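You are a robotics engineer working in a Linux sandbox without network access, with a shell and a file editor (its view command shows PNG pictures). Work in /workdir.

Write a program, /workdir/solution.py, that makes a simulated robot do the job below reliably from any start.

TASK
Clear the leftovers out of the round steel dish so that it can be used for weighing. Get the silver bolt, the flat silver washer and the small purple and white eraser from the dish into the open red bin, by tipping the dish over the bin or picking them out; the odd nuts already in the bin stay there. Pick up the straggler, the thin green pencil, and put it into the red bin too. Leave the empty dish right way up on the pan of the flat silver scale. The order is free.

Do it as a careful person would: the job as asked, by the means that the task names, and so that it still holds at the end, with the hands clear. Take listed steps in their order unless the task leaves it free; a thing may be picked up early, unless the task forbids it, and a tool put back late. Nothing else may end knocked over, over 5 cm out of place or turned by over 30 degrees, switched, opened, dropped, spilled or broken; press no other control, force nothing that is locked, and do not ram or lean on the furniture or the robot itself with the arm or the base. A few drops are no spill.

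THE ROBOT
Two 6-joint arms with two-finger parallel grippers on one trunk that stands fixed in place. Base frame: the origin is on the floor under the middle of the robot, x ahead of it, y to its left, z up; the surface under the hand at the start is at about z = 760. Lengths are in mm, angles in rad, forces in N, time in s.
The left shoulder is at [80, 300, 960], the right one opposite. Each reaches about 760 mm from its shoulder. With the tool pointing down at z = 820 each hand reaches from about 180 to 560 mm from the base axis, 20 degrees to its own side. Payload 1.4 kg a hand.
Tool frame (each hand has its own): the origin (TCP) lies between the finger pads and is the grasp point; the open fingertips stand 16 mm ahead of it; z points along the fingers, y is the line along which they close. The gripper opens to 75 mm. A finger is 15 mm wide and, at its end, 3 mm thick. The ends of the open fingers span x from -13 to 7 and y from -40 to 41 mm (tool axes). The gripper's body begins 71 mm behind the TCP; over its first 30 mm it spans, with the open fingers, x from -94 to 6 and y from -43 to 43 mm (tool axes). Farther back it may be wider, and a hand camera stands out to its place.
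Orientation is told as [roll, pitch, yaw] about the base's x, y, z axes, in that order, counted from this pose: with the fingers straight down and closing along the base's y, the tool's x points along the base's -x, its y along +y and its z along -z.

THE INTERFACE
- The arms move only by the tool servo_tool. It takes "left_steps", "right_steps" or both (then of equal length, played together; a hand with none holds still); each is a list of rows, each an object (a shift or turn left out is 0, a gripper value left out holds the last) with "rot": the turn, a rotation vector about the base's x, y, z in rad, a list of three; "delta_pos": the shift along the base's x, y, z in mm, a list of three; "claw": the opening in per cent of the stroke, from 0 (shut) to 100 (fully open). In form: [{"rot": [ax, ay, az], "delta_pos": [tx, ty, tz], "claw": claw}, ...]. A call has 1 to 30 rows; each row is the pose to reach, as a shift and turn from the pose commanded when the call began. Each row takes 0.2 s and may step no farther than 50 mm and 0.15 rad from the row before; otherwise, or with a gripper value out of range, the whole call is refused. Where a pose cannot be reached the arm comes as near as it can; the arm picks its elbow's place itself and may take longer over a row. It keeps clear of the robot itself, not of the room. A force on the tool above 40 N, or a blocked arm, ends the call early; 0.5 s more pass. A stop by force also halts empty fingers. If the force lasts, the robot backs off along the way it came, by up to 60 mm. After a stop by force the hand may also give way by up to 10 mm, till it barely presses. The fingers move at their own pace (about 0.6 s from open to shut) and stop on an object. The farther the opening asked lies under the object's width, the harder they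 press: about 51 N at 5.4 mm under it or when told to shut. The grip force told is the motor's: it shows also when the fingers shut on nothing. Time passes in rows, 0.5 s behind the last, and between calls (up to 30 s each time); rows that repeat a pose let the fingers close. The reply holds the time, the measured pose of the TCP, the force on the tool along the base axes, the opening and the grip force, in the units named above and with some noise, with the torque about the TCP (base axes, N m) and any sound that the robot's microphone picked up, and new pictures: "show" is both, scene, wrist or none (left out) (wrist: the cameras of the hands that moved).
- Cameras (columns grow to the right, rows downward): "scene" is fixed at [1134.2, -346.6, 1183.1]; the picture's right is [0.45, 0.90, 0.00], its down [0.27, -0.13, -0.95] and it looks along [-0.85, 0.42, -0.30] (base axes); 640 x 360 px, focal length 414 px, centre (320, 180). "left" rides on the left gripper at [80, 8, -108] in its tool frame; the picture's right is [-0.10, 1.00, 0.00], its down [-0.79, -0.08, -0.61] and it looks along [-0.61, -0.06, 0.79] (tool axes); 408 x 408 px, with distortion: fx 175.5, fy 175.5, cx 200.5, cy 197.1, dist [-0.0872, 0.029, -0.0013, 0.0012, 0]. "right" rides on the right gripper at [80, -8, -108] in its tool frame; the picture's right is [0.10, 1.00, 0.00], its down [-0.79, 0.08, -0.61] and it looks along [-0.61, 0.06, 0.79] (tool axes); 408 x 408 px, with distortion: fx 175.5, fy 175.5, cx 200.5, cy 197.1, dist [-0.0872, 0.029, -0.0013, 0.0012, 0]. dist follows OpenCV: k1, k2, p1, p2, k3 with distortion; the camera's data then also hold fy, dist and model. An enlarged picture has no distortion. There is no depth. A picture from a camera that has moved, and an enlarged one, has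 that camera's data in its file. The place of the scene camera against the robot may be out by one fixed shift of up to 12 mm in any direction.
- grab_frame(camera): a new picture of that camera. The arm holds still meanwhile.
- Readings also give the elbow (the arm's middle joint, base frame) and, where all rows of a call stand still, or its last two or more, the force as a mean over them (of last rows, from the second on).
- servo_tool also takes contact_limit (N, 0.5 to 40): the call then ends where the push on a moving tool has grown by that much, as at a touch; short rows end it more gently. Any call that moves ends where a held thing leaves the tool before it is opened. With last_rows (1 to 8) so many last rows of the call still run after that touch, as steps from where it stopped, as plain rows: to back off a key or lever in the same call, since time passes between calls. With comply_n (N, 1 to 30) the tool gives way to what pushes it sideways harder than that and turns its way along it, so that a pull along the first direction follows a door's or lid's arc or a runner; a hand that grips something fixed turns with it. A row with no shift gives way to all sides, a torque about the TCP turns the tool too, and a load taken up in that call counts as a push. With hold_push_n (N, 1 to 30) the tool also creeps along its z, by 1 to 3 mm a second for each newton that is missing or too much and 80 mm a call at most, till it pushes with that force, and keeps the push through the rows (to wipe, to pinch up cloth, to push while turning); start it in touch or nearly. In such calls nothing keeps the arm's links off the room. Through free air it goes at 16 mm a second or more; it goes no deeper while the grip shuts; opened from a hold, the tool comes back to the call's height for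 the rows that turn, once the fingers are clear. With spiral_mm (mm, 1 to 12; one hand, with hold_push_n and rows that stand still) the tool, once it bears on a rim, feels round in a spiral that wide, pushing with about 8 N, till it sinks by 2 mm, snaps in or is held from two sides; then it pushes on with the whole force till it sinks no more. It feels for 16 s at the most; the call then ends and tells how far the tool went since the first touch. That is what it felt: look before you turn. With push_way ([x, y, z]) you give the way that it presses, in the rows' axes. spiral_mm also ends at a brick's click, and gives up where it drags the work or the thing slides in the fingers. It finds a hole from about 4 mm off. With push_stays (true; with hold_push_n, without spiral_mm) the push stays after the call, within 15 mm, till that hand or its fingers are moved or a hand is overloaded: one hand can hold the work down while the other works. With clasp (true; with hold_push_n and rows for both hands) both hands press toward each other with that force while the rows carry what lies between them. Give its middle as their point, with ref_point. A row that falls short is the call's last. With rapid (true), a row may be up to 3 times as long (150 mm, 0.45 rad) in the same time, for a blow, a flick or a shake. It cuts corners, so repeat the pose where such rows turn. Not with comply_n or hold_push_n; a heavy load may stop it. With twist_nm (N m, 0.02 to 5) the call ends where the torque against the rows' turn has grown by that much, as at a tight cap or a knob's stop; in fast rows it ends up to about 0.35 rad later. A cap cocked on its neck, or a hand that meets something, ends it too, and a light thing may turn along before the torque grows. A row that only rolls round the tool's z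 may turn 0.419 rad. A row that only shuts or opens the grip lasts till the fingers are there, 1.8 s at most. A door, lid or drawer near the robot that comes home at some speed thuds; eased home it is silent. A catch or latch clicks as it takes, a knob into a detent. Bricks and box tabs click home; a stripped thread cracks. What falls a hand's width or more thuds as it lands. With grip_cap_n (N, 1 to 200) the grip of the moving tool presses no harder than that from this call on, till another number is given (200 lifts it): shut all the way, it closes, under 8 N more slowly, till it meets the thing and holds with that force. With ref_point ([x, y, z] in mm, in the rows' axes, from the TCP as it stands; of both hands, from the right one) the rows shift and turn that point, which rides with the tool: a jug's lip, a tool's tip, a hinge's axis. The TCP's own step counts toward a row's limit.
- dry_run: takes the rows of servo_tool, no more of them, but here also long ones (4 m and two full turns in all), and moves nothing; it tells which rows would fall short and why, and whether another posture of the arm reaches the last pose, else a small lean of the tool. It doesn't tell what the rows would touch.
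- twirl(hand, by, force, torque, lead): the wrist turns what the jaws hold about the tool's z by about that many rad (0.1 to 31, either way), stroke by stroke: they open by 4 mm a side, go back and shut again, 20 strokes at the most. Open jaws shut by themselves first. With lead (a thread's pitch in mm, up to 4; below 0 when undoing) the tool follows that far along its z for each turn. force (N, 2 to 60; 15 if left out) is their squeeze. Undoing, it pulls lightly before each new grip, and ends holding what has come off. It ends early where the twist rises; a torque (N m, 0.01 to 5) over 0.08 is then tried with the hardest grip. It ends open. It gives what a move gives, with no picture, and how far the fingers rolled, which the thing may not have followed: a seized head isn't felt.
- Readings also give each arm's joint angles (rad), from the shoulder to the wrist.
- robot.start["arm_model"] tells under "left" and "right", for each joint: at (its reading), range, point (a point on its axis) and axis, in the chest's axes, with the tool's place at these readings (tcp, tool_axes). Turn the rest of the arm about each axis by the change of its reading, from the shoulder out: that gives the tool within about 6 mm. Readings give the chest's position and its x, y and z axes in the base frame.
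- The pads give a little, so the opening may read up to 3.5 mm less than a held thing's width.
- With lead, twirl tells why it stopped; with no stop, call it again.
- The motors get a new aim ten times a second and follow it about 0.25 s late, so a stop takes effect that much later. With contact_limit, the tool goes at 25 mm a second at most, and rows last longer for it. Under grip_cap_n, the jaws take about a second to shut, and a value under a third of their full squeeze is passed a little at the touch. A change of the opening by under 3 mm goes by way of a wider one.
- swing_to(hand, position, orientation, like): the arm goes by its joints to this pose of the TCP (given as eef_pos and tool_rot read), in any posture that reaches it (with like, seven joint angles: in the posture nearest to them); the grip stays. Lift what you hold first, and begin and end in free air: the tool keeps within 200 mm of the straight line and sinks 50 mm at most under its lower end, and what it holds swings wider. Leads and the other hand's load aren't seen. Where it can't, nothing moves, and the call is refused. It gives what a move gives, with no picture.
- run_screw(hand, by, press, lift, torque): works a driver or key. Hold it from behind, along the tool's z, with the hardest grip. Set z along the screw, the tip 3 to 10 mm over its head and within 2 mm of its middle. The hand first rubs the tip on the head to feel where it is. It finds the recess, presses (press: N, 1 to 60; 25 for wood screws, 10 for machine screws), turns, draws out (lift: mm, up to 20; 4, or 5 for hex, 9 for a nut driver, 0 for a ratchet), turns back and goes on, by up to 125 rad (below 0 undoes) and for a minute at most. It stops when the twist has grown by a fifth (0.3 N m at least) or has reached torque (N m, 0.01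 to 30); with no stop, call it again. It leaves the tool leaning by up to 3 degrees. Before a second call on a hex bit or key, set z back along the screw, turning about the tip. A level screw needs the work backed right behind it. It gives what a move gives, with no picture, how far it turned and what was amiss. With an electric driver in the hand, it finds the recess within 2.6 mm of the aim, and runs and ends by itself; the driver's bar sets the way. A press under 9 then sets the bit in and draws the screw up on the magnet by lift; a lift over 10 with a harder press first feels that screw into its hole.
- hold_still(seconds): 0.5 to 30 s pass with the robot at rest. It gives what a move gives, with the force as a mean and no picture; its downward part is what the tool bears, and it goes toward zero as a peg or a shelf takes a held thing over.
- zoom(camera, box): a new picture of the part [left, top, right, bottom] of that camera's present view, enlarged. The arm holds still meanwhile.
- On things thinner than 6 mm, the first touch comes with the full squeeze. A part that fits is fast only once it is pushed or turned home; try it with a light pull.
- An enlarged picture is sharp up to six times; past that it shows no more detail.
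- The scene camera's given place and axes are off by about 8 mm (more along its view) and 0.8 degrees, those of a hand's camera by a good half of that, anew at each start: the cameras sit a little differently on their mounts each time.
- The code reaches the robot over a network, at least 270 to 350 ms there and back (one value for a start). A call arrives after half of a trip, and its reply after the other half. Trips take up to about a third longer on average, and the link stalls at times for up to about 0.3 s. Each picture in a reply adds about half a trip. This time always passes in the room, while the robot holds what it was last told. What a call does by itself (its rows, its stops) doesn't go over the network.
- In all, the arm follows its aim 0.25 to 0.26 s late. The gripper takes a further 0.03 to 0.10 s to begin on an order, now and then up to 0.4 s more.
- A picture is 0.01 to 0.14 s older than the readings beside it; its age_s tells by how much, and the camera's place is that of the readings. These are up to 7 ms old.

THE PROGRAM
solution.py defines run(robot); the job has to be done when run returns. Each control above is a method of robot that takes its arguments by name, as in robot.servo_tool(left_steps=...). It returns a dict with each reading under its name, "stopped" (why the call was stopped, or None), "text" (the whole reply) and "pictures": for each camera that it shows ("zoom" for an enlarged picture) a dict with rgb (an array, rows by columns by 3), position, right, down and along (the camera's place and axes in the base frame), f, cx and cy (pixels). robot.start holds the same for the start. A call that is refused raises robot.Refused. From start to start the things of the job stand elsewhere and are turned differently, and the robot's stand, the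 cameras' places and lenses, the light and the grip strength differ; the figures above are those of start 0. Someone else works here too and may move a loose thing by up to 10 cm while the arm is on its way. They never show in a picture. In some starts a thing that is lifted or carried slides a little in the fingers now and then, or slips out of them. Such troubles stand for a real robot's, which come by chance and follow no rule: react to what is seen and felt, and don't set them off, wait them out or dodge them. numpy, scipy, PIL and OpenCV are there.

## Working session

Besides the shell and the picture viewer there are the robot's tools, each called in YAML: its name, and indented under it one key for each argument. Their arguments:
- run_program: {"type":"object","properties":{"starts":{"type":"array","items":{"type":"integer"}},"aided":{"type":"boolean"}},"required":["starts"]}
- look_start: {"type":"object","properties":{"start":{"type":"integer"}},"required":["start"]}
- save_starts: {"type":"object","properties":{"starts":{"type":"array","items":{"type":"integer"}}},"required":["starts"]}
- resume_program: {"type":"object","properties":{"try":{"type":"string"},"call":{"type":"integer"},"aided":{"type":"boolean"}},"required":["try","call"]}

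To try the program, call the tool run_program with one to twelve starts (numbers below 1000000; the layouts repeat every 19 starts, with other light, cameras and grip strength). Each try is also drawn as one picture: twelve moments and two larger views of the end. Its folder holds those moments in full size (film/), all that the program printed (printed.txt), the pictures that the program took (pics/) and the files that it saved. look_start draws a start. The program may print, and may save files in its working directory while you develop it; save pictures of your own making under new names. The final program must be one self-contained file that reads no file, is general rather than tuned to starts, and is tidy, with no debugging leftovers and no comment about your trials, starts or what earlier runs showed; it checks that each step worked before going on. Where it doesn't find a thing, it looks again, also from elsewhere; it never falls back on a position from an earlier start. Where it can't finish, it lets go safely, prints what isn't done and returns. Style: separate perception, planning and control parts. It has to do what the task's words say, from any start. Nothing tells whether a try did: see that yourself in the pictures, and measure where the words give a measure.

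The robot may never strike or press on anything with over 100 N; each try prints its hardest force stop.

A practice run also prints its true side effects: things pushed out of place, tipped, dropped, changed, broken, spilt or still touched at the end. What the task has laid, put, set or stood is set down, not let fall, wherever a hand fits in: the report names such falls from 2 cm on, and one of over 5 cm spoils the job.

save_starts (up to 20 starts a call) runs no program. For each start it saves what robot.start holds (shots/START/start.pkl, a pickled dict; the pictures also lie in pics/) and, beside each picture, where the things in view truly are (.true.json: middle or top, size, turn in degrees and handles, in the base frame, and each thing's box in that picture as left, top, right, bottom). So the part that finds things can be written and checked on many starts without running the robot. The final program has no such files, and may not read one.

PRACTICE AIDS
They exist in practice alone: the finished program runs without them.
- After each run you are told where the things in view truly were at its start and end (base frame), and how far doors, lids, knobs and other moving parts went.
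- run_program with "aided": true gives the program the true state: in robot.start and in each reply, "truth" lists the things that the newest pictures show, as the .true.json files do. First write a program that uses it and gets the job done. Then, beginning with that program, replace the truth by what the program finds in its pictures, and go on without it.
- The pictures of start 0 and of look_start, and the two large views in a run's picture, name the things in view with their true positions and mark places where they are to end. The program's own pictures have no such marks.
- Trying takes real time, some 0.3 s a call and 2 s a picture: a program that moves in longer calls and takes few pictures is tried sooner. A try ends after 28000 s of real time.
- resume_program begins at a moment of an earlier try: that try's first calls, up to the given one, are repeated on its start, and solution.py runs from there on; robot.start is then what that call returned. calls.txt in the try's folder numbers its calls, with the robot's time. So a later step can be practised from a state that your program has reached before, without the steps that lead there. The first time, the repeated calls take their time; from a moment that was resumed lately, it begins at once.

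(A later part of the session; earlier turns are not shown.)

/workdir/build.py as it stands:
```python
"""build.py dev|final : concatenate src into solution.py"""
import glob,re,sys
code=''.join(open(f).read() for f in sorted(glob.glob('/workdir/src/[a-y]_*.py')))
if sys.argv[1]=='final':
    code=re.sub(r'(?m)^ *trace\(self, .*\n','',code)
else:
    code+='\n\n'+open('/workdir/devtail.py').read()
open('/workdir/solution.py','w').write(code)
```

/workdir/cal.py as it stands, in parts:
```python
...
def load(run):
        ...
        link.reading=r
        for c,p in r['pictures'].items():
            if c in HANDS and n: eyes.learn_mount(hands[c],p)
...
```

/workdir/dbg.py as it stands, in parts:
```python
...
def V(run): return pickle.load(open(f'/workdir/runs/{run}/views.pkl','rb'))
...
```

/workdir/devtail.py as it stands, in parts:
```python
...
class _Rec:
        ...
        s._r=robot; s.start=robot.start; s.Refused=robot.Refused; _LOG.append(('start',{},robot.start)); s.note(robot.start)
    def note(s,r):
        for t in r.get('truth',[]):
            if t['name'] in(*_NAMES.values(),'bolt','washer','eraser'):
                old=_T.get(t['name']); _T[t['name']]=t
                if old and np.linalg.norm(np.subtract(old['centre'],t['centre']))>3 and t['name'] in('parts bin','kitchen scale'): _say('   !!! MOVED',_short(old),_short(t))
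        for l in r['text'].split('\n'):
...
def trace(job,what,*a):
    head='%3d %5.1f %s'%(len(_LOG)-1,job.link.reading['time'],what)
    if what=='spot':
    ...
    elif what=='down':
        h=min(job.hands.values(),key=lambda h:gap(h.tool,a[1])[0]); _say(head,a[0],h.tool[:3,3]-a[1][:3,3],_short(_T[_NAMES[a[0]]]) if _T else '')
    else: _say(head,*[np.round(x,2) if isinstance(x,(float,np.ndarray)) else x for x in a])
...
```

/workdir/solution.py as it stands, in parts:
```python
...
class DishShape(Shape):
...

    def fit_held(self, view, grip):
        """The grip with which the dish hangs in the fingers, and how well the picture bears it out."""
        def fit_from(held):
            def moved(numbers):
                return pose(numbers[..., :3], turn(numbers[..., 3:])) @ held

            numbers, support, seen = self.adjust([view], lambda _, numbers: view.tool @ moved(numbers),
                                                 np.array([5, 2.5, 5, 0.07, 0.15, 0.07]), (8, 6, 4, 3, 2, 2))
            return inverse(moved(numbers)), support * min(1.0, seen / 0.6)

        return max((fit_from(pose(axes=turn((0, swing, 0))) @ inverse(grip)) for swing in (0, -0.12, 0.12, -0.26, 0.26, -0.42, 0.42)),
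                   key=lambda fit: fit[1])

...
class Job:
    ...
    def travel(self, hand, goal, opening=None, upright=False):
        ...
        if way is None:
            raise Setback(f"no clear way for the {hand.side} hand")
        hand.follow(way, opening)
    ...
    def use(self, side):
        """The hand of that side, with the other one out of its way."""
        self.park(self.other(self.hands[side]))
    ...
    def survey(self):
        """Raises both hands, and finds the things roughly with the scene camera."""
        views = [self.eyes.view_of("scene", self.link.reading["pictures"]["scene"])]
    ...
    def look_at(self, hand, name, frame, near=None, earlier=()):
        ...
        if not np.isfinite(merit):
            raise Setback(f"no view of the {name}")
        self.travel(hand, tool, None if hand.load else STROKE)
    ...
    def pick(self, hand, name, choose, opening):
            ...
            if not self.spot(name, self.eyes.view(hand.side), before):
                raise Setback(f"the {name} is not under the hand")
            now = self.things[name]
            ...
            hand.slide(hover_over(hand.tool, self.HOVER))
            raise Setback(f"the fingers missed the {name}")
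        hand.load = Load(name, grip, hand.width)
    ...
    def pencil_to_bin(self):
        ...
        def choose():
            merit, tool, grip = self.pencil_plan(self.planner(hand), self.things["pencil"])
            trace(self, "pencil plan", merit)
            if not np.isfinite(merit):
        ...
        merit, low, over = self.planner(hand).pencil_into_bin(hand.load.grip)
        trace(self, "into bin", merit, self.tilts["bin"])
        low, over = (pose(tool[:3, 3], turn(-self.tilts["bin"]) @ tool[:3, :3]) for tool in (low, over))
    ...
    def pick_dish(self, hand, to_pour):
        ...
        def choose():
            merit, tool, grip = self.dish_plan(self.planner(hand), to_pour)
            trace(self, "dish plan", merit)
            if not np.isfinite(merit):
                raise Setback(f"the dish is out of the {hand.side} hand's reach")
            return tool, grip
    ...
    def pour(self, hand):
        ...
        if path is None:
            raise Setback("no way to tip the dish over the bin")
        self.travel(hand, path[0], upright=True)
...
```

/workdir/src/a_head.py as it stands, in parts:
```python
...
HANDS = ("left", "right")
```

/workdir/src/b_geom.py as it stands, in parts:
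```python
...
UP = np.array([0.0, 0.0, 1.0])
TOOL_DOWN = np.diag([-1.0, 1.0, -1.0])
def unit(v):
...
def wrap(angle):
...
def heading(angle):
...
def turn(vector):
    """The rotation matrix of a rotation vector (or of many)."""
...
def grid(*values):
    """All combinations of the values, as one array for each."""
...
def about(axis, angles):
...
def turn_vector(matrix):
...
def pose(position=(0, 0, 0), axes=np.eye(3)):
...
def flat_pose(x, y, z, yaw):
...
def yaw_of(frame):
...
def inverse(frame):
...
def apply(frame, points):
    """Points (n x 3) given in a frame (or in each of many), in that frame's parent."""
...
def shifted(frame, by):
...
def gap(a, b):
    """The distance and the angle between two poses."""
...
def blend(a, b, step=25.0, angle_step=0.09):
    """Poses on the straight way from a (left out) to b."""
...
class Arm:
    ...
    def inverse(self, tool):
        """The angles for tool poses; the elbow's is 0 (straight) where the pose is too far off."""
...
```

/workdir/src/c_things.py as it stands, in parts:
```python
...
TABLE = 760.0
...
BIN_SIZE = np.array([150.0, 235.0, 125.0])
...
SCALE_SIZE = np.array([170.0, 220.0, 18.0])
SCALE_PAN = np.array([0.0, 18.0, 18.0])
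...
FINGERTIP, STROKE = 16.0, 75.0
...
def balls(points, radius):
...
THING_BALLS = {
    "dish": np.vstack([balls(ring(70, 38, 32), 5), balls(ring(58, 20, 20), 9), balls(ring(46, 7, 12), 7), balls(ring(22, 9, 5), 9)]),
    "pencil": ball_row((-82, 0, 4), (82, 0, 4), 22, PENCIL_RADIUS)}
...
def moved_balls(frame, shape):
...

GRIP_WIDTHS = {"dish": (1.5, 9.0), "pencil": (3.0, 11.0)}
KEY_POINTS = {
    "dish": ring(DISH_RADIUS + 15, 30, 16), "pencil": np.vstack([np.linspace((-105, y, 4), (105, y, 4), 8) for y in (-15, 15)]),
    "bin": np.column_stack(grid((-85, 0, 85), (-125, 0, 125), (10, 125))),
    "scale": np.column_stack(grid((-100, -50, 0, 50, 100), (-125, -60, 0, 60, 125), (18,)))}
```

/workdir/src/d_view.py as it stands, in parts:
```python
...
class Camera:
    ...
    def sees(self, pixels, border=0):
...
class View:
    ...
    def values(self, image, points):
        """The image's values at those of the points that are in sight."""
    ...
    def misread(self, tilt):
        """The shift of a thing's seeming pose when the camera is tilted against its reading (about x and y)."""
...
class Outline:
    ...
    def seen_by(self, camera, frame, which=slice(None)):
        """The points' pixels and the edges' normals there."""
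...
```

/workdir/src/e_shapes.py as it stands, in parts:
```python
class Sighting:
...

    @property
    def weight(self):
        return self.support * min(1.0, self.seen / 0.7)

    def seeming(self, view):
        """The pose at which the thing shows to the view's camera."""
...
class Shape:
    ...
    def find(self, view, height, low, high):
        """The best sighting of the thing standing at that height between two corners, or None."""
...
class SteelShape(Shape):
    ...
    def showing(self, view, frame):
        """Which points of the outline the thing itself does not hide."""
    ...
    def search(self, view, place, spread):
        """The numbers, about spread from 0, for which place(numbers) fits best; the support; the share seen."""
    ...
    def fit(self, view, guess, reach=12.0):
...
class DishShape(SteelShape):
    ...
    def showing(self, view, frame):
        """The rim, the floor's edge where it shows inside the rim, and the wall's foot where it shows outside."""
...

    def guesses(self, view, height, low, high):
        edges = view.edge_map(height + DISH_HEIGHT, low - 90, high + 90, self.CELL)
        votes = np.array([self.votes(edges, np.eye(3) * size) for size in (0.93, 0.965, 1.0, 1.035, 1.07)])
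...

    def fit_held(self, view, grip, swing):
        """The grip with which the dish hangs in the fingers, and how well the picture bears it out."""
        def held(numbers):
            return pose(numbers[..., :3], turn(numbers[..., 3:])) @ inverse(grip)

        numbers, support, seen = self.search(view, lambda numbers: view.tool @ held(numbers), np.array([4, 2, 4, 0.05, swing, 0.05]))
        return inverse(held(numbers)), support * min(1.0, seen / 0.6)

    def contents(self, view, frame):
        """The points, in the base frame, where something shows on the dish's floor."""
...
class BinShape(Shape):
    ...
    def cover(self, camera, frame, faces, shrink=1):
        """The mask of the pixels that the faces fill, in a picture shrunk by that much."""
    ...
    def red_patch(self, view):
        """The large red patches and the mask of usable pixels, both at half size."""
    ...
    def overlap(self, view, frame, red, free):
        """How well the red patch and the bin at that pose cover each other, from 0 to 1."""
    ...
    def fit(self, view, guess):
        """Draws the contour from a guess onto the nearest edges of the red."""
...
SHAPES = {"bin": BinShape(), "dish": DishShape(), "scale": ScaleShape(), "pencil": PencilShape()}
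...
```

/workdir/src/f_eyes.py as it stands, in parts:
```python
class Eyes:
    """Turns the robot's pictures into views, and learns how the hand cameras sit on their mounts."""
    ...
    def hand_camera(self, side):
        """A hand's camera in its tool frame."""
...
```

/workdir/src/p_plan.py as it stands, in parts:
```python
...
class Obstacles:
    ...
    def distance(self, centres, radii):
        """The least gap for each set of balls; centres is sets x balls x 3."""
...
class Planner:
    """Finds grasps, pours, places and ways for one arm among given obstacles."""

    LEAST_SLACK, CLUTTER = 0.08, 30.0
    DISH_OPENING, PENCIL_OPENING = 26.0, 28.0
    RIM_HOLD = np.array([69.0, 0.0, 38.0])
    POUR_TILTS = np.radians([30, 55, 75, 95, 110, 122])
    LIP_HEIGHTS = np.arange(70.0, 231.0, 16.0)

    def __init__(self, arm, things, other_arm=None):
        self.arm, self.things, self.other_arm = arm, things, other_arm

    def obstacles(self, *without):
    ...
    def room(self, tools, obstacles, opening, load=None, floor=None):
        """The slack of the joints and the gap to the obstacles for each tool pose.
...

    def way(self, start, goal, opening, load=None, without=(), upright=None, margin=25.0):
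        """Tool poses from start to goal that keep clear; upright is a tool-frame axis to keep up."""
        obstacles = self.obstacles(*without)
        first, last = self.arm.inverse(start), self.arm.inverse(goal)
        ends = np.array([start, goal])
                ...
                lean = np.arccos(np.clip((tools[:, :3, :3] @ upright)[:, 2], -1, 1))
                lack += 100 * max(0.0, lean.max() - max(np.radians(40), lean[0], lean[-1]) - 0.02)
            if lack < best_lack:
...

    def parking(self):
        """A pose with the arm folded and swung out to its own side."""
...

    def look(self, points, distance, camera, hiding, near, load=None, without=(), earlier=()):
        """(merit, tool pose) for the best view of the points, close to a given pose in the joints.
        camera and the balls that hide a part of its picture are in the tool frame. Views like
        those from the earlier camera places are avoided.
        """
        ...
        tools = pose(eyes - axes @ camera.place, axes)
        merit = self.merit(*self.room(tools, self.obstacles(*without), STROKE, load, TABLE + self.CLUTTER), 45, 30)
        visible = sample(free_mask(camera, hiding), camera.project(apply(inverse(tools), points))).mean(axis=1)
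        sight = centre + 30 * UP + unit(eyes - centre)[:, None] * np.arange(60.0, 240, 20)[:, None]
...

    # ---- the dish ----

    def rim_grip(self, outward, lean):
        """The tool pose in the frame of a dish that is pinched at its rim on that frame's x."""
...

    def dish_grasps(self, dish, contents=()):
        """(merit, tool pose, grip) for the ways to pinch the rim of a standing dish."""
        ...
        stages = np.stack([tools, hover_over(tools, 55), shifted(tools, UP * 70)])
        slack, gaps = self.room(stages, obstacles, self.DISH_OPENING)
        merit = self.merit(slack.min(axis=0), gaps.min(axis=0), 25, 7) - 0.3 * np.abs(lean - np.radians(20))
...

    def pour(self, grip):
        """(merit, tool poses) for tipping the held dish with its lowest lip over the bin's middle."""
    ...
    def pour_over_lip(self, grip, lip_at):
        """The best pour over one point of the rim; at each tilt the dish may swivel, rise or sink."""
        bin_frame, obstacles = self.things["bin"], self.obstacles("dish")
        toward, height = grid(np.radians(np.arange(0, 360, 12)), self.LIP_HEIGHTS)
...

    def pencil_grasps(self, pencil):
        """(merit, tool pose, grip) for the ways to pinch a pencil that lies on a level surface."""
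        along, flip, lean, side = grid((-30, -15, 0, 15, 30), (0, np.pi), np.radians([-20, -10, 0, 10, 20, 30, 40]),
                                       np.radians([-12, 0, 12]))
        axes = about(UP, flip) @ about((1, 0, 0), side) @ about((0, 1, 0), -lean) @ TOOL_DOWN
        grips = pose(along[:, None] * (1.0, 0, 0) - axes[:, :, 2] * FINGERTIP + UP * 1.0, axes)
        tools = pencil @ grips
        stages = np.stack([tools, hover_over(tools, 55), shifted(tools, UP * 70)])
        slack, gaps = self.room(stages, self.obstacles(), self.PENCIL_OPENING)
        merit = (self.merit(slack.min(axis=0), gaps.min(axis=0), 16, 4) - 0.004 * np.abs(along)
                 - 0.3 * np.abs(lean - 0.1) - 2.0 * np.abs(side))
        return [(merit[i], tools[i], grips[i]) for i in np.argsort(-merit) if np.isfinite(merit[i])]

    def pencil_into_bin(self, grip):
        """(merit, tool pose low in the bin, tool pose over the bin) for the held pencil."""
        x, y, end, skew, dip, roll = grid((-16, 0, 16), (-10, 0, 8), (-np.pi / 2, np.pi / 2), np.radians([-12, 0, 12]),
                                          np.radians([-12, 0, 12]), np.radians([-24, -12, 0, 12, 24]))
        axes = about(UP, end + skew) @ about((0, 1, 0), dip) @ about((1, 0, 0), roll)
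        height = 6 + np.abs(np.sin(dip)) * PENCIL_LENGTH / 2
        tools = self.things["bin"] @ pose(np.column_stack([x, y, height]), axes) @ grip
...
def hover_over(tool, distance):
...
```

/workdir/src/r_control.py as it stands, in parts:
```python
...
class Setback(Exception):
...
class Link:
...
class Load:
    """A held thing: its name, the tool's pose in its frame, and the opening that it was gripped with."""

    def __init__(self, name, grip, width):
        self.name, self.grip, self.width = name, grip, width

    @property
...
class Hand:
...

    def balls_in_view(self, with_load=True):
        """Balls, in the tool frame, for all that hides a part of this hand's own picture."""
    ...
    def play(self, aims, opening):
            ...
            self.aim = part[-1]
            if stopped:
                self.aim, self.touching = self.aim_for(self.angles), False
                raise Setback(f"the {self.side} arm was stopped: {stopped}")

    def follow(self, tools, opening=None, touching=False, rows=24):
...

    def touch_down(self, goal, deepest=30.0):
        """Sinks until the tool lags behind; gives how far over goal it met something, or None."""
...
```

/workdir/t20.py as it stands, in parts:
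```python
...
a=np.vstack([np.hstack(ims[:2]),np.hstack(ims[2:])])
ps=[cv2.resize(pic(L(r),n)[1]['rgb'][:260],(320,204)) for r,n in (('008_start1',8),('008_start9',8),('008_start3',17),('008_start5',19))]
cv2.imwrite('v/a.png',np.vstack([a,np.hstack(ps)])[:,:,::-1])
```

```bash
cd /workdir && python - <<'E'
s=open('src/p_plan.py').read()
s=s.replace('''    RIM_HOLD = np.array([69.0, 0.0, 38.0])
''','''    RIM_HOLD = np.array([68.0, 0.0, 35.0])
''')
s=s.replace('''    DISH_OPENING, PENCIL_OPENING = 26.0, 28.0
''','''    HOVERS = (105.0, 50.0)
''')
s=s.replace('self.DISH_OPENING','OPENINGS["dish"]').replace('self.PENCIL_OPENING','OPENINGS["pencil"]')
a=s.index('    def parking(self)'); b=s.index('    def look(self')
s=s[:a]+'''    def way_out(self, tool, opening, load=None, without=()):
        """Tool poses that lead up and away from wherever the hand is."""
        inward = unit((self.arm.base - tool[:3, 3]) * (1, 1, 0))
        back, aside, tilt = grid((-15, 0, 20, 45), (-25, 0, 25), (0, 0.15, 0.3))
        rise = np.clip(TABLE + 170 - tool[2, 3], 30, 150)
        ends = tool[:3, 3] + back[:, None] * inward + aside[:, None] * np.cross(UP, inward) + UP * rise
        share = np.linspace(0.1, 1, 10)[:, None, None]
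        tools = pose(tool[:3, 3] + share * (ends - tool[:3, 3]), turn(share * np.cross(UP, inward) * tilt[:, None]) @ tool[:3, :3])
        slack, gaps = self.room(tools, self.obstacles(*without), opening, load)
        merit = np.minimum(gaps, 20).mean(axis=0) + 100 * np.minimum(slack.min(axis=0), 0.1) - 5 * tilt - 0.05 * np.hypot(back, aside)
        return tools[:, np.argmax(merit)]

    def parking(self):
        """A pose with the arm folded and swung out to its own side."""
        side = np.sign(self.arm.base[1])
        return pose(self.arm.base * (1, 1, 0) + (150, side * 200, TABLE + 230), about(UP, side * np.pi / 4) @ TOOL_DOWN)

    def search_places(self):
        """Places on the bench that this hand looks at when a thing is missing."""
        side = np.sign(self.arm.base[1])
        return [pose(self.arm.base * (1, 1, 0) + 430 * heading(side * angle) + UP * TABLE) for angle in np.radians([-35.0, 5, 45, 85])]

'''+s[b:]
s=s.replace('''near, load=None, without=(), earlier=()):''','''near, load=None, upright=None, earlier=()):''')
s=s.replace('''        from the earlier camera places are avoided.''','''        from the earlier camera places are avoided.''')
s=s.replace('''self.obstacles(*without), STROKE, load, TABLE + self.CLUTTER), 45, 30)
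''','''self.obstacles(), STROKE, load, TABLE + self.CLUTTER), 45, 30)
        if upright is not None:
            merit[(axes @ upright)[:, 2] < np.cos(self.MOST_LEAN)] = -np.inf
''')
s=s.replace("    LEAST_SLACK, CLUTTER = 0.08, 30.0\n","    LEAST_SLACK, CLUTTER, MOST_LEAN = 0.08, 30.0, np.radians(40)\n")
s=s.replace("max(np.radians(40), lean[0], lean[-1])","max(self.MOST_LEAN, lean[0], lean[-1])")
s=s.replace('''    def way(self, start, goal, opening, load=None, without=(), upright=None, margin=25.0):''','''    def way(self, start, goal, opening, load=None, upright=None, margin=25.0):''')
s=s.replace('''        obstacles = self.obstacles(*without)
        first, last''','''        obstacles = self.obstacles()
        first, last''')
s=s.replace("def way_out(self, tool, opening, load=None, without=()):","def way_out(self, tool, opening, load=None):").replace("slack, gaps = self.room(tools, self.obstacles(*without), opening, load)","slack, gaps = self.room(tools, self.obstacles(), opening, load)")
a=s.index('    # ---- the dish ----')
s=s[:a]+'''    # ---- taking and leaving ----

    def rank_grasps(self, tools, grips, bonus, obstacles, opening, enough_gap, least_gap):
        """(merit, tool pose, grip) for the grasps that can be come at and lifted from, the best first."""
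        stages = np.stack([tools, shifted(tools, UP * LIFT), *[hover_over(tools, height) for height in self.HOVERS]])
        slack, gaps = self.room(stages, obstacles, opening)
        merit = bonus + self.merit(slack.min(axis=0), gaps.min(axis=0), enough_gap, least_gap)
        for failed in self.failed:
            alike = np.linalg.norm(tools[:, :3, 3] - failed[:3, 3], axis=1) / 40 + np.abs(tools - failed)[:, :3, :3].max(axis=(1, 2)) / 0.5
            merit -= 0.4 * np.clip(1.2 - alike, 0, 1)
        return [(merit[i], tools[i], grips[i]) for i in np.argsort(-merit) if np.isfinite(merit[i])]

    def place(self, name, grip, frames):
        """(merit, tool pose) for setting the held thing down at one of the poses, on an edge if need be."""
        swings = np.array([0, -0.15, 0.15, -0.3, 0.3, -0.45, 0.45])[:, None]
        tools, load = frames @ grip @ pose(axes=about((0, 1, 0), swings)), moved_balls(inverse(grip), THING_BALLS[name])
        tools = shifted(tools, UP * (frames[:, 2, 3] - (apply(tools, load[:, :3])[..., 2] - load[:, 3]).min(axis=-1))[..., None])
        slack, gaps = self.room(np.stack([tools, shifted(tools, UP * 45), hover_over(tools, 45)]), self.obstacles(), OPENINGS[name])
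        merit = self.merit(slack.min(axis=0), gaps.min(axis=0), 25, 7) - 8 * np.abs(swings)
        beside = self.obstacles("scale") if name == "dish" else self.obstacles()
        merit -= np.clip(1 - beside.distance(apply(tools, load[:, :3]), load[:, 3]) / 15, 0, None)
        best = np.unravel_index(np.argmax(merit), merit.shape)
        return merit[best], tools[best]

'''+s[a:]
a=s.index('    def dish_grasps(self'); b=s.index('    def pour(self')
s=s[:a]+'''    def dish_grasps(self, dish, contents):
        """The ranked ways to pinch the rim of a standing dish, with the inner finger clear of its contents."""
        around, outward, lean = grid(np.radians(np.arange(0, 360, 15)), (-1, 1), np.radians([20, 35, 48]))
        grips = np.array([self.rim_grip(*choice) for choice in zip(outward, lean)])
        tools = pose(dish[:3, 3], about(UP, around)) @ grips
        inner = apply(tools, [(-4, 0, FINGERTIP)])[:, 0] - heading(around) * OPENINGS["dish"] / 2
        apart = np.linalg.norm(inner[:, None, :2] - np.reshape(contents, (-1, 3))[:, :2], axis=-1).min(axis=1, initial=99)
        bonus = -0.3 * np.abs(lean - np.radians(20)) - 0.5 * np.clip(1 - apart / 16, 0, 1)
        return self.rank_grasps(tools, grips, bonus, self.obstacles("dish"), OPENINGS["dish"], 25, 7)

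    def dish_grasp(self, contents, spot, to_pour):
        """(merit, tool pose, grip) of the best grasp for pouring, if asked for, and for standing the dish at spot."""
        best, onward = (-np.inf, None, None), {}
        after = Planner(self.arm, {name: frame for name, frame in self.things.items() if name != "dish"})
        for merit, tool, grip in self.dish_grasps(self.things["dish"], contents):
            key = grip.tobytes()
            if key not in onward and merit > best[0]:
                placing = after.place("dish", grip, all_round(spot))[0]
                onward[key] = after.pour(grip)[0] + max(placing, -2.0) if to_pour else placing
                best = max(best, (merit + onward[key], tool, grip), key=lambda plan: plan[0])
        return best

'''+s[b:]
s=s.replace('''self.things["bin"], self.obstacles("dish")''','''self.things["bin"], self.obstacles()''')
a=s.index('    def pencil_grasps(self'); b=s.index('    def pencil_into_bin(self')
s=s[:a]+'''    def pencil_grasps(self, pencil):
        """The ranked ways to pinch a pencil that lies on a level surface."""
        along, flip, lean, side = grid((-30, -15, 0, 15, 30), (0, np.pi), np.radians([-20, -10, 0, 10, 20, 30, 40]),
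                                       np.radians([-12, 0, 12]))
        axes = about(UP, flip) @ about((1, 0, 0), side) @ about((0, 1, 0), -lean) @ TOOL_DOWN
        grips = pose(along[:, None] * (1.0, 0, 0) - axes[:, :, 2] * FINGERTIP + UP * 1.0, axes)
        bonus = -0.004 * np.abs(along) - 0.3 * np.abs(lean - 0.1) - 2.0 * np.abs(side)
        return self.rank_grasps(pencil @ grips, grips, bonus, self.obstacles(), OPENINGS["pencil"], 16, 4)

    def pencil_grasp(self, spot=None):
        """(merit, tool pose, grip) of the best grasp for laying the pencil at spot or, with none, in the bin."""
        best = (-np.inf, None, None)
        for merit, tool, grip in self.pencil_grasps(self.things["pencil"])[:20]:
            if merit > best[0]:
                onward = self.pencil_into_bin(grip) if spot is None else self.place("pencil", grip, all_round(spot))
                best = max(best, (merit + onward[0], tool, grip), key=lambda plan: plan[0])
        return best

'''+s[b:]
s=s.replace('''    def __init__(self, arm, things, other_arm=None):
        self.arm, self.things, self.other_arm = arm, things, other_arm
''','''    def __init__(self, arm, things, other_arm=None, failed=()):
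        self.arm, self.things, self.other_arm, self.failed = arm, things, other_arm, failed
''')
s+='''

def all_round(spot):
    """Level poses at a spot, turned every way."""
    return pose(spot, about(UP, np.radians(np.arange(0, 360, 7.5))))
'''
open('src/p_plan.py','w').write(s)

s=open('src/c_things.py').read()
s=s.replace('''GRIP_WIDTHS = {"dish": (1.5, 9.0), "pencil": (3.0, 11.0)}
''','''OPENINGS, LIFT = {"dish": 26.0, "pencil": 28.0}, 70.0
GRIP_WIDTHS = {"dish": (1.0, 9.0), "pencil": (3.0, 11.0)}
''')
open('src/c_things.py','w').write(s)

s=open('src/r_control.py').read()
s=s.replace('''    """A held thing: its name, the tool's pose in its frame, and the opening that it was gripped with."""

    def __init__(self, name, grip, width):
        self.name, self.grip, self.width = name, grip, width
''','''    """A held thing: its name, the tool's pose in its frame, and the pose that it was taken from."""

    def __init__(self, name, grip, origin):
        self.name, self.grip, self.origin = name, grip, origin
''')
s=s.replace('''    def balls_in_view(self''','''    @property
    def lost_load(self):
        return self.load is not None and self.width < GRIP_WIDTHS[self.load.name][0]

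    def balls_in_view(self''')
s=s.replace('''            if stopped:
                self.aim, self.touching = self.aim_for(self.angles), False
                raise Setback(f"the {self.side} arm was stopped: {stopped}")
''','''            if stopped or self.lost_load:
                self.bearing &= not self.lost_load
                self.aim, self.touching = self.aim_for(self.angles), False
                raise Setback(f"the {self.load.name} slipped out" if self.lost_load else f"the {self.side} arm was {stopped}")
''')
s=s.replace('''    def touch_down(self, goal, deepest=30.0):''','''    def touch_down(self, goal, deepest=40.0):''')
open('src/r_control.py','w').write(s)

s=open('src/e_shapes.py').read()
s=s.replace('''    def fit_held(self, view, grip, swing):
        """The grip with which the dish hangs in the fingers, and how well the picture bears it out."""
        def held(numbers):
            return pose(numbers[..., :3], turn(numbers[..., 3:])) @ inverse(grip)

        numbers, support, seen = self.search(view, lambda numbers: view.tool @ held(numbers), np.array([4, 2, 4, 0.05, swing, 0.05]))
        return inverse(held(numbers)), support * min(1.0, seen / 0.6)
''','''    def fit_held(self, view, grip):
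        """The grip with which the dish hangs in the fingers, and how well the picture bears it out."""
        def fit_near(start):
            def held(numbers):
                return pose(numbers[..., :3], turn(numbers[..., 3:])) @ inverse(start)

            numbers, support, seen = self.search(view, lambda numbers: view.tool @ held(numbers), np.array([4, 2, 4, 0.04, 0.1, 0.04]))
            return inverse(held(numbers)), support * min(1.0, seen / 0.6)

        fits = [(*fit_near(grip @ pose(axes=turn((0, swing, 0)))), abs(swing)) for swing in (0, -0.25, 0.25, -0.5, 0.5)]
        return max(fits, key=lambda fit: fit[1] - 0.2 * fit[2])[:2]
''')
s=s.replace('''    def guesses(self, view, height, low, high):
        red, free''','''    def shows_inside(self, view, frame, mask):
        """How many pixels of a mask lie within the bin's opening."""
        return int(np.sum((mask > 0.5) & (view.free > 0) & (self.cover(view.camera, frame, self.corners[None, [1, 3, 7, 5]]) > 0)))

    def guesses(self, view, height, low, high):
        red, free''')
open('src/e_shapes.py','w').write(s)
E
cat > src/s_job.py <<'E'


class Arms:
    """Gets the two hands about, clear of each other and of the things whose poses are known."""

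    def __init__(self, link, things):
        self.hands = {side: Hand(link, side) for side in HANDS}
        self.things, self.failed_grasps, self.keep_upright = things, [], True

    def other(self, hand):
        return next(other for other in self.hands.values() if other is not hand)

    def planner(self, hand, among_arms=False):
        return Planner(hand.arm, self.things, self.other(hand).balls()[::3] if among_arms else None, self.failed_grasps)

    def carried(self, hand):
        """The balls of a hand's load, and the axis of the tool that has to stay up for it."""
        if hand.load is None:
            return None, None
        return hand.load.balls, inverse(hand.load.grip)[:3, 2] if hand.load.name == "dish" and self.keep_upright else None

    def travel(self, hand, goal, opening=None):
        """Moves through free air; where no way is found, it tries once more from higher up."""
        load, upright = self.carried(hand)
        for _ in range(2):
            way = self.planner(hand, True).way(hand.tool, goal, max(hand.width, opening or 0), load, upright)
            if way is not None:
                hand.follow(way, opening)
                return
            self.rise(hand)
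        raise Setback(f"no clear way for the {hand.side} hand")

    def rise(self, hand):
        hand.follow(self.planner(hand).way_out(hand.tool, hand.width, self.carried(hand)[0]), rows=5)

    def park(self, hand):
        parking = self.planner(hand).parking()
        if gap(hand.tool, parking)[0] > 30:
            self.travel(hand, parking, STROKE)

    def use(self, side):
        """The hand of that side, with the other one out of its way."""
        self.park(self.other(self.hands[side]))
        return self.hands[side]


# ======================================================================================
# The job
# ======================================================================================

class Lookout:
    """Keeps the poses of the standing things up to date, by taking the cameras to where they see them."""

    BENCH = ((-100, -500), (750, 720))
    GOOD = {"bin": 0.3, "dish": 0.68, "scale": 0.7, "pencil": 0.4}
    DISTANCE = {"bin": 340.0, "dish": 250.0, "scale": 320.0, "pencil": 270.0}

    def __init__(self, link, arms, things):
        self.link, self.arms, self.things = link, arms, things
        self.eyes = Eyes(link, arms.hands)

    def level_at(self, frame):
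        """The height of what a thing at that place stands on."""
        on_scale = "scale" in self.things and np.all(np.abs(inverse(self.things["scale"]) @ frame)[:2, 3] < SCALE_SIZE[:2] / 2)
        return TABLE + SCALE_SIZE[2] * on_scale

    def levelled(self, name, frame):
        return flat_pose(*frame[:2, 3], TABLE if name in ("bin", "scale") else self.level_at(frame), yaw_of(frame))

    def survey(self):
        """Raises both hands, and finds the things roughly with the scene camera."""
        views = [self.eyes.view_of("scene", self.link.robot.start["pictures"]["scene"])]
        for hand in self.arms.hands.values():
            hand.slide(shifted(hand.tool, UP * max(TABLE + 245 - hand.tool[2, 3], 1)), 30)
        for hand in self.arms.hands.values():
            self.arms.park(hand)
        views.append(self.eyes.view("scene"))
        for name, shape in SHAPES.items():
            sightings = filter(None, (shape.find(view, TABLE, *self.BENCH) for view in views))
            best = max(sightings, key=lambda sighting: sighting.weight, default=None)
            trace(self, "spot", name, best, views[1])
            if best and best.weight > 0.8 * self.GOOD[name]:
                self.things[name] = flat_pose(*best.frame[:2, 3], TABLE, yaw_of(best.frame))

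    def view_of(self, hand, name, frame, near=None, earlier=(), farther=0.0):
        """Takes a hand's camera to where it sees a thing at that pose well, and gives the view."""
        merit, tool = self.arms.planner(hand).look(
            apply(frame, KEY_POINTS[name]), self.DISTANCE[name] + farther, self.eyes.hand_camera(hand.side), hand.balls_in_view(),
            hand.tool if near is None else near, *self.arms.carried(hand), earlier)
        if not np.isfinite(merit):
            raise Setback(f"no view of the {name}")
        self.arms.travel(hand, tool, None if hand.load else STROKE)
        return self.eyes.view(hand.side)

    def spot(self, name, view, around, reach=130.0):
        """The sighting of a thing within reach of a pose, or None if the view does not show it clearly."""
        sighting = SHAPES[name].find(view, around[2, 3], around[:2, 3] - reach, around[:2, 3] + reach)
        trace(self, "spot", name, sighting, view)
        if sighting and sighting.weight >= self.GOOD[name] and np.abs(sighting.frame - around)[:2, 3].max() < reach + 40:
            return sighting
        return None

    def leads(self, hand, name):
        """Where a thing may be: where it last was, where the scene camera sees it, where a search finds it."""
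        if name in self.things:
            yield self.things[name]
        if hand.load is None:
            self.arms.park(hand)
        sighting = SHAPES[name].find(self.eyes.view("scene"), TABLE, *self.BENCH)
        if sighting and sighting.weight > 0.6 * self.GOOD[name]:
            yield sighting.frame
        for side in HANDS if hand.load is None else ():
            for place in self.arms.planner(self.arms.hands[side]).search_places():
                sighting = self.spot(name, self.view_of(self.arms.use(side), "scale", place, farther=40), place, 230)
                if sighting:
                    yield sighting.frame

    def locate(self, hand, name, near=None):
        """Finds a thing with a hand's camera. Gives the view and the sighting."""
        for lead in self.leads(hand, name):
            found, earlier = None, []
            for _ in range(3):
                lead = self.levelled(name, lead)
                view = self.view_of(self.arms.use(hand.side), name, lead, near, earlier)
                sighting = self.spot(name, view, lead)
                earlier.append(view.camera.place)
                if sighting:
                    found, lead = (view, sighting), sighting.frame
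                    self.things[name] = lead
                if (sighting and sighting.seen > 0.7) or (found is None and len(earlier) == 2):
                    break
            if found:
                return found
        raise Setback(f"the {name} was not found")

    def track(self, hand, name):
        """Corrects the pose of a thing that lies under the hand, and gives the shift."""
        view, before = self.eyes.view(hand.side), self.things[name]
        sighting = self.spot(name, view, before)
        if name == "dish":
            close = SHAPES[name].fit(view, before, 9.0)
            trace(self, "spot", name, close, view)
            if close.weight > max(0.6, sighting.weight - 0.1 if sighting else 0):
                sighting = close
        if sighting is None:
            raise Setback(f"the {name} is not under the hand")
        yaw = 0.0 if name == "dish" else wrap(2 * (yaw_of(sighting.frame) - yaw_of(before))) / 2
        now = self.things[name] = flat_pose(*sighting.frame[:3, 3], yaw_of(before) + yaw)
        if np.linalg.norm((now - before)[:2, 3]) > 40 or abs(yaw) > 0.2:
            raise Setback(f"the {name} has moved")
        return now @ inverse(before)

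    def confirm(self, hand, name):
        """Looks past the load at the bin or the scale. Gives how far off it was, or None if it does not show there."""
        view, before, shape = self.eyes.view(hand.side), self.things[name], SHAPES[name]
        sighting = shape.fit(view, before)
        trace(self, "spot", name, sighting, view)
        trace(self, "confirm", name, name == "bin" and shape.overlap(view, before, *shape.red_patch(view)))
        return 0.0

    def check_load(self, hand):
        """Makes sure that the load is still held, and takes note of how the dish hangs."""
        load = hand.load
        trace(self, "hold", load.name, hand.width)
        if hand.lost_load:
            raise Setback(f"the {load.name} slipped out")
        if load.name == "dish":
            grip, support = SHAPES["dish"].fit_held(self.eyes.view(hand.side, False), load.grip)
            trace(self, "held", support, load.grip, grip)
            if support > 0.6:
                load.grip = grip


class Handler:
    """Picks things up, sets them down, and tips the dish."""

    def __init__(self, arms, lookout, things):
        self.arms, self.lookout, self.things = arms, lookout, things

    def pick(self, hand, name, tool, grip):
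        """Comes down on a grasp in stages, aims anew at each, then grips the thing and lifts it."""
        self.arms.failed_grasps.append(tool)
        self.arms.travel(hand, hover_over(tool, Planner.HOVERS[0]), OPENINGS[name])
        for height in Planner.HOVERS:
            for _ in range(3):
                hand.settle(hover_over(tool, height), 4.0)
                before, tool = tool, self.lookout.track(hand, name) @ tool
                if gap(before, tool)[0] < height / 6:
                    break
        if name == "pencil":
            hand.slide(hover_over(tool, 22), 12)
            hand.settle(shifted(tool, UP * 18))
            hand.touch_down(tool)
        else:
            hand.settle(hover_over(tool, 32), 3.0)
            hand.slide(tool, 8)
            hand.settle(tool, 3.0)
        hand.ease()
        trace(self, "down", name, tool)
        hand.set_opening(0)
        trace(self, "shut", name, hand.width)
        if not GRIP_WIDTHS[name][0] < hand.width < GRIP_WIDTHS[name][1]:
            raise Setback(f"the fingers missed the {name}")
        if name == "pencil":
            grip = self.pencil_grip(hand)
        hand.load, hand.bearing = Load(name, grip, self.things.pop(name)), True
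        hand.slide(shifted(tool, UP * LIFT), 12)
        self.lookout.check_load(hand)
        self.arms.failed_grasps.pop()

    def pencil_grip(self, hand):
        """How the pencil lies between the fingers that have just shut on it."""
        tips, pencil = apply(hand.tool, [(0, 0, FINGERTIP)])[0], self.things["pencil"]
        sighting = self.lookout.spot("pencil", self.lookout.eyes.view(hand.side), shifted(pencil, UP * (tips[2] - pencil[2, 3])))
        along = unit(np.cross(hand.tool[:3, 1], UP))
        middle = tips + along * np.clip(((sighting.frame if sighting else pencil)[:3, 3] - tips) @ along, -50, 50)
        return inverse(flat_pose(*middle, np.arctan2(along[1], along[0]))) @ hand.tool

    def set_down(self, hand, frames_now, ground=None):
        """Sets the load down at one of the poses that frames_now gives; ground names the thing to set it on."""
        name = hand.load.name

        def plan():
            merit, tool = self.arms.planner(hand).place(name, hand.load.grip, frames_now())
            trace(self, "place", merit)
            if not np.isfinite(merit):
                raise Setback(f"the {hand.side} hand cannot set the {name} down there")
            return tool

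        tool = plan()
        for _ in range(4):
            self.arms.travel(hand, shifted(tool, UP * 45))
            self.lookout.check_load(hand)
            if ground and self.lookout.confirm(hand, ground) is None:
                self.lookout.locate(hand, ground)
            before, tool = tool, plan()
            if gap(before, tool)[0] < 25 and gap(hand.tool, tool)[0] < 80:
                break
        else:
            raise Setback(f"the place for the {name} keeps changing")
        hand.slide(shifted(tool, UP * 25))
        hand.settle(shifted(tool, UP * 25), 3.0)
        self.let_down(hand, tool)
        hand.slide(hover_over(hand.tool, 55), 12)

    def let_down(self, hand, tool, opening=None):
        """Lowers the load until it stands, and lets go of it."""
        met = hand.touch_down(tool)
        trace(self, "met", met)
        if met is None:
            raise Setback(f"the {hand.load.name} met no ground")
        name, frame = hand.load.name, hand.tool @ inverse(hand.load.grip)
        self.things[name] = self.lookout.levelled(name, frame)
        hand.release(opening or OPENINGS[name])

    def lay_in_bin(self, hand):
        """Lowers the held pencil to the bottom of the bin and leaves it there."""
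        def plan():
            merit, low, over = self.arms.planner(hand).pencil_into_bin(hand.load.grip)
            trace(self, "into bin", merit)
            if low is None:
                raise Setback("the hand does not fit into the bin")
            return low, over

        for _ in range(3):
            tilt = self.lookout.locate(hand, "bin", plan()[1])[1].tilt
            low, over = (pose(tool[:3, 3], turn(-tilt) @ tool[:3, :3]) for tool in plan())
            self.arms.travel(hand, over)
            hand.settle(over)
            if self.lookout.confirm(hand, "bin") is not None:
                break
        else:
            raise Setback("the bin is not under the hand")
        hand.follow(blend(over, shifted(low, UP * 28), 12), rows=6)
        self.let_down(hand, low, 22.0)
        hand.follow(blend(hand.tool, over, 12), rows=7)

    def pour(self, hand):
        """Tips the held dish over the bin until it hangs past upright, and rights it again."""
        def plan():
            merit, path = self.arms.planner(hand).pour(hand.load.grip)
            trace(self, "pour", merit)
            if path is None:
                raise Setback("no way to tip the dish over the bin")
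            return path

        for _ in range(4):
            grip, path = hand.load.grip, plan()
            self.arms.travel(hand, path[0])
            hand.settle(path[0], 4.0)
            self.lookout.check_load(hand)
            if self.lookout.confirm(hand, "bin") is None:
                self.lookout.locate(hand, "bin")
            elif gap(grip, hand.load.grip)[1] < 0.12:
                break
        else:
            raise Setback("the dish does not come to rest over the bin")
        hand.follow(path, rows=8)
        hand.follow(path[-1:].repeat(4, axis=0))
        trace(self, "poured")
        hand.follow(path[::-2], rows=12)
        self.lookout.check_load(hand)

    def make_safe(self, hand):
        """Leaves the hand empty and in free air; what it still holds goes back where it came from."""
        if hand.lost_load:
            self.things[hand.load.name] = self.lookout.levelled(hand.load.name, hand.tool @ inverse(hand.load.grip))
            hand.load = None
        if hand.load is None and hand.width < 20:
            hand.release(OPENINGS["dish"])
        if hand.tool[2, 3] < TABLE + 140:
            self.arms.rise(hand)
        if hand.load is not None:
            origin = hand.load.origin
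            self.set_down(hand, lambda: all_round(origin[:3, 3]) if hand.load.name == "dish" else origin[None])


class Job:
    """Works through the goals; after a setback it makes the hands safe and goes on from what it sees."""

    MOST_SETBACKS = 8
    FAIR = -1.5

    def __init__(self, robot):
        self.link, self.things = Link(robot), {}
        self.arms = Arms(self.link, self.things)
        self.lookout = Lookout(self.link, self.arms, self.things)
        self.handler = Handler(self.arms, self.lookout, self.things)
        self.left, self.right = (self.arms.hands[side] for side in HANDS)
        self.emptied, self.free_spot = False, None

    def pan(self):
        return apply(self.things["scale"], SCALE_PAN[None])[0]

    def in_bin(self, frame):
        return np.all(np.abs(inverse(self.things["bin"]) @ frame)[:2, 3] < BIN_SIZE[:2] / 2)

    # ---- the pencil ----

    def bin_pencil(self, may_wait=False):
        """Only the left arm reaches the bin; a pencil too far for it is first laid where the dish has stood."""
        self.lookout.locate(self.left, "bin")
        self.lookout.locate(self.left, "pencil")
        if self.in_bin(self.things["pencil"]):
            return
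        merit, tool, grip = self.arms.planner(self.left).pencil_grasp()
        trace(self, "pencil plan", merit)
        if merit < self.FAIR and may_wait:
            return
        if merit < self.FAIR and self.free_spot is not None:
            self.bring_pencil_closer()
            self.lookout.locate(self.left, "pencil")
            merit, tool, grip = self.arms.planner(self.left).pencil_grasp()
        if tool is None:
            raise Setback("the pencil is out of reach")
        self.handler.pick(self.left, "pencil", tool, grip)
        self.handler.lay_in_bin(self.left)

    def bring_pencil_closer(self):
        hand = max(self.arms.hands.values(), key=lambda hand: self.arms.planner(hand).pencil_grasp(self.free_spot)[0])
        self.lookout.locate(hand, "pencil")
        merit, tool, grip = self.arms.planner(hand).pencil_grasp(self.free_spot)
        trace(self, "pencil relay", hand.side, merit)
        if tool is not None:
            self.handler.pick(hand, "pencil", tool, grip)
            self.handler.set_down(hand, lambda: all_round(self.free_spot))

    # ---- the dish ----

    def look_into_dish(self, hand):
        view, sighting = self.lookout.locate(hand, "dish")
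        contents = SHAPES["dish"].contents(view, sighting.seeming(view))
        trace(self, "contents", len(contents))
        return apply(inverse(view.misread(-sighting.tilt[:2])), contents)

    def take_dish(self, hand, spot, to_pour):
        contents = self.look_into_dish(hand)
        merit, tool, grip = self.arms.planner(hand).dish_grasp(contents, spot, to_pour)
        trace(self, "dish plan", merit)
        if tool is None:
            raise Setback(f"the dish is out of the {hand.side} hand's reach")
        if self.lookout.level_at(self.things["dish"]) == TABLE:
            self.free_spot = self.things["dish"][:3, 3]
        self.handler.pick(hand, "dish", tool, grip)

    def empty_dish(self):
        self.lookout.locate(self.left, "scale")
        self.lookout.locate(self.left, "bin")
        self.take_dish(self.left, self.pan(), True)
        self.handler.pour(self.left)
        self.emptied, self.arms.keep_upright = True, False

    def dish_to_scale(self):
        """The hand that has poured goes on to the scale; if that is too far, the other one takes over on the table."""
        if not self.emptied:
            self.empty_dish()
            if self.arms.planner(self.left).place("dish", self.left.load.grip, all_round(self.pan()))[0] < self.FAIR:
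                self.handler.set_down(self.left, lambda: all_round(self.free_spot))
        hand = self.left
        if hand.load is None:
            hand = max(self.arms.hands.values(), key=lambda hand: self.arms.planner(hand).dish_grasp((), self.pan(), False)[0])
            self.lookout.locate(hand, "scale")
            self.take_dish(hand, self.pan(), False)
        self.handler.set_down(hand, lambda: all_round(self.pan()), "scale")
        self.check_dish(hand)

    def check_dish(self, hand):
        """The dish has to stand on the middle of the pan, with nothing in it."""
        view, _ = self.lookout.locate(hand, "scale")
        sighting = self.lookout.spot("dish", view, pose(self.pan()))
        trace(self, "off pan", sighting and (sighting.frame[:3, 3] - self.pan()))
        self.look_into_dish(hand)

    # ---- the whole ----

    def check_bin(self):
        view, sighting = self.lookout.locate(self.left, "bin")
        trace(self, "in bin", *[SHAPES["bin"].shows_inside(view, sighting.seeming(view), mask) for mask in (view.green > 0.085, view.purple)])

    def attempt(self, goal, *arguments):
        """Tries for a goal until it is reached or has failed too often; tells whether it was reached."""
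        for _ in range(self.MOST_SETBACKS):
            try:
                for hand in self.arms.hands.values():
                    self.handler.make_safe(hand)
                goal(*arguments)
                return True
            except Setback as setback:
                print(f"setback: {setback}")
                trace(self, "SETBACK", setback)
        return False

    def do(self):
        self.lookout.survey()
        self.attempt(self.bin_pencil, True)
        self.attempt(self.dish_to_scale)
        if not self.in_bin(self.things["pencil"]):
            self.attempt(self.bin_pencil)
        self.attempt(self.check_bin)
        for hand in self.arms.hands.values():
            self.arms.park(hand)


def run(robot):
    Job(robot).do()
E
python - <<'E'
s=open('/workdir/devtail.py').read()
s=s.replace("head='%3d %5.1f %s'%(len(_LOG)-1,job.link.reading['time'],what)","head='%3d %5.1f %s'%(len(_LOG)-1,_NOW[0],what)")
s=s.replace("_T={};","_NOW=[0]; _T={};").replace("    def note(s,r):\n","    def note(s,r):\n        _NOW[0]=r.get('time',_NOW[0])\n")
s=s.replace("min(job.hands.values()","min(job.arms.hands.values()")
s=s.replace("""                if old and np.linalg.norm(np.subtract(old['centre'],t['centre']))>3 and t['name'] in('parts bin','kitchen scale'):""","""                if old and np.linalg.norm(np.subtract(old['centre'],t['centre']))>3 and (t['name'] in('parts bin','kitchen scale') or t['name'] in('pencil','steel parts dish') and max(old['centre'][2],t['centre'][2])<783):""")
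open('/workdir/devtail.py','w').write(s)
E
python build.py dev && python -c "import solution" && cat > t24.py <<'E'
from cal import *
S=SHAPES['dish']
for run in ['007_start0']+['008_start%d'%i for i in (4,6,7,9,11,12)]:
    ns=[int(l.split()[0]) for l in open(f'runs/{run}/out.txt') if ' held ' in l]; D={d['n']:d for d in load(run)}
    P=Planner(D[ns[0]]['arm'],{}); v=D[ns[0]]['view']
    G=[P.rim_grip(o,np.radians(l)) for o in(-1,1) for l in(20,35,48)]; F=[S.fit_held(v,g) for g in G]
    i=np.argmax([f[1]-.5*gap(f[0],g)[1] for f,g in zip(F,G)]); g=G[i]; o=''
    for n in ns:
        g2,s=S.fit_held(D[n]['view'],g); d=inverse(g2)@g; g=g2; o+=' | %.2f %s %s'%(s,d[:3,3].round(0),np.degrees(turn_vector(d[:3,:3])).round(0))
    print(run[9:],i,o)
for run in ['007_start0']+['008_start%d'%i for i in (2,3,4,5,6,7,8,9,10,11,12)]:
    vs={n for n,name,cf,sg in V(run) if name=='dish'}; o=[]
    for d in load(run):
        if d['n'] in vs and 'dish' in d['th']:
            v=d['view']; t=d['th']['dish']
            if v.camera.place[2]-760>200:
                sg=S.fit(v,t); o.append((int(t[2,3]),len(S.contents(v,sg.seeming(v)))))
    print(run[9:],o,end='; ')
E
python t24.py
```

```text
0 4  | 0.91 [ 7. -3.  3.] [-0.  6.  4.] | 0.83 [ 2. -1.  3.] [-1. -2. -1.] | 0.89 [ 1. -1.  3.] [ 1. -1. -1.] | 0.98 [-1.  1.  4.] [ 0. -0. -0.]
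4 4  | 0.87 [ 5. -3. -1.] [0. 5. 0.] | 0.99 [ 3. -2.  4.] [ 1. -0. -3.] | 0.97 [ 3. -2. -0.] [-3. -6. -1.] | 0.81 [-1.  2. -2.] [-0.  1.  1.]
6 5  | 0.93 [ 4. -4.  1.] [-2.  1.  4.] | 0.96 [6. 0. 3.] [ 1.  3. -3.] | 0.98 [ 1. -1.  1.] [-1. -0. -1.] | 0.88 [ 0. -4. -1.] [-1. -1. -0.]
7 1  | 0.99 [4. 1. 5.] [-2.  7. -4.] | 1.02 [ 3. -1.  2.] [ 1. -5.  1.] | 1.13 [0. 0. 2.] [-1.  0.  0.] | 1.06 [ 2. -2.  1.] [2. 1. 0.]
9 4  | 0.79 [ 4. -1.  5.] [-1.  6.  5.] | 0.78 [ 2. -2.  6.] [ 2. -0.  1.] | 0.92 [ 3.  3. -0.] [ 3. -8.  1.]
11 4  | 0.84 [10. -3.  0.] [-2.  8.  0.] | 0.94 [ 3. -4.  5.] [ 1. -1. -1.] | 0.86 [4. 2. 3.] [ 1. -6.  1.] | 0.96 [ 0.  2. -1.] [ 0. -4. -0.]
12 2  | 0.87 [4. 2. 0.] [-1. -2. -1.] | 1.08 [3. 2. 1.] [-1. -1.  1.] | 1.05 [ 0. -1. -1.] [ 0. -0.  0.] | 0.95 [ 1. -1. -2.] [ 3. -3. -0.]
0 [(760, 2003), (778, 35)]; 2 [(760, 2136)]; 3 [(760, 2573)]; 4 [(760, 2135), (778, 9), (778, 0)]; 5 [(760, 1840)]; 6 [(760, 1997), (760, 2542), (778, 9)]; 7 [(760, 2126), (778, 0)]; 8 [(760, 1629), (760, 3377)]; 9 [(760, 2031)]; 10 [(760, 2042)]; 11 [(760, 2007)]; 12 [(760, 2022), (778, 0)]; 
```

```bash
cd /workdir && cat > t25.py <<'E'
from cal import *
S=SHAPES['dish']; ims=[]
for run,i in [('007_start0',4),('008_start9',4),('008_start11',4)]:
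    ns=[int(l.split()[0]) for l in open(f'runs/{run}/out.txt') if ' held ' in l]; D={d['n']:d for d in load(run)}
    P=Planner(D[ns[0]]['arm'],{}); g=[P.rim_grip(o,np.radians(l)) for o in(-1,1) for l in(20,35,48)][i]
    for n in (ns[0],ns[2]):
        v=D[n]['view']; g2=g
        for _ in range(3): g2,s=S.fit_held(v,g2)
        im=cv2.resize(D[n]['pic']['rgb'][50:230,:240],None,fx=2.6,fy=2.6,interpolation=cv2.INTER_CUBIC); im=np.clip(255*(im/255)**.7,0,255).astype(np.uint8)
        for gg,c in((g,(255,0,0)),(g2,(0,255,255))):
            f=v.tool@inverse(gg); px=S.outline.seen_by(v.camera,f,S.showing(v,f))[0]
            for u in px[::2]: cv2.circle(im,tuple(np.round((u+.5-(0,50))*2.6).astype(int).tolist()),1,c,-1)
        tip=apply(g2,[(0,0,16)])[0]; cv2.putText(im,'%s:%d tip r%.0f h%.0f'%(run[9:],n,np.hypot(*tip[:2]),tip[2]),(3,14),0,.6,(255,255,0)); ims.append(im)
sheet(ims,2,'v/a.png',(560,420))
E
python t25.py
```

```text
(no output)
```

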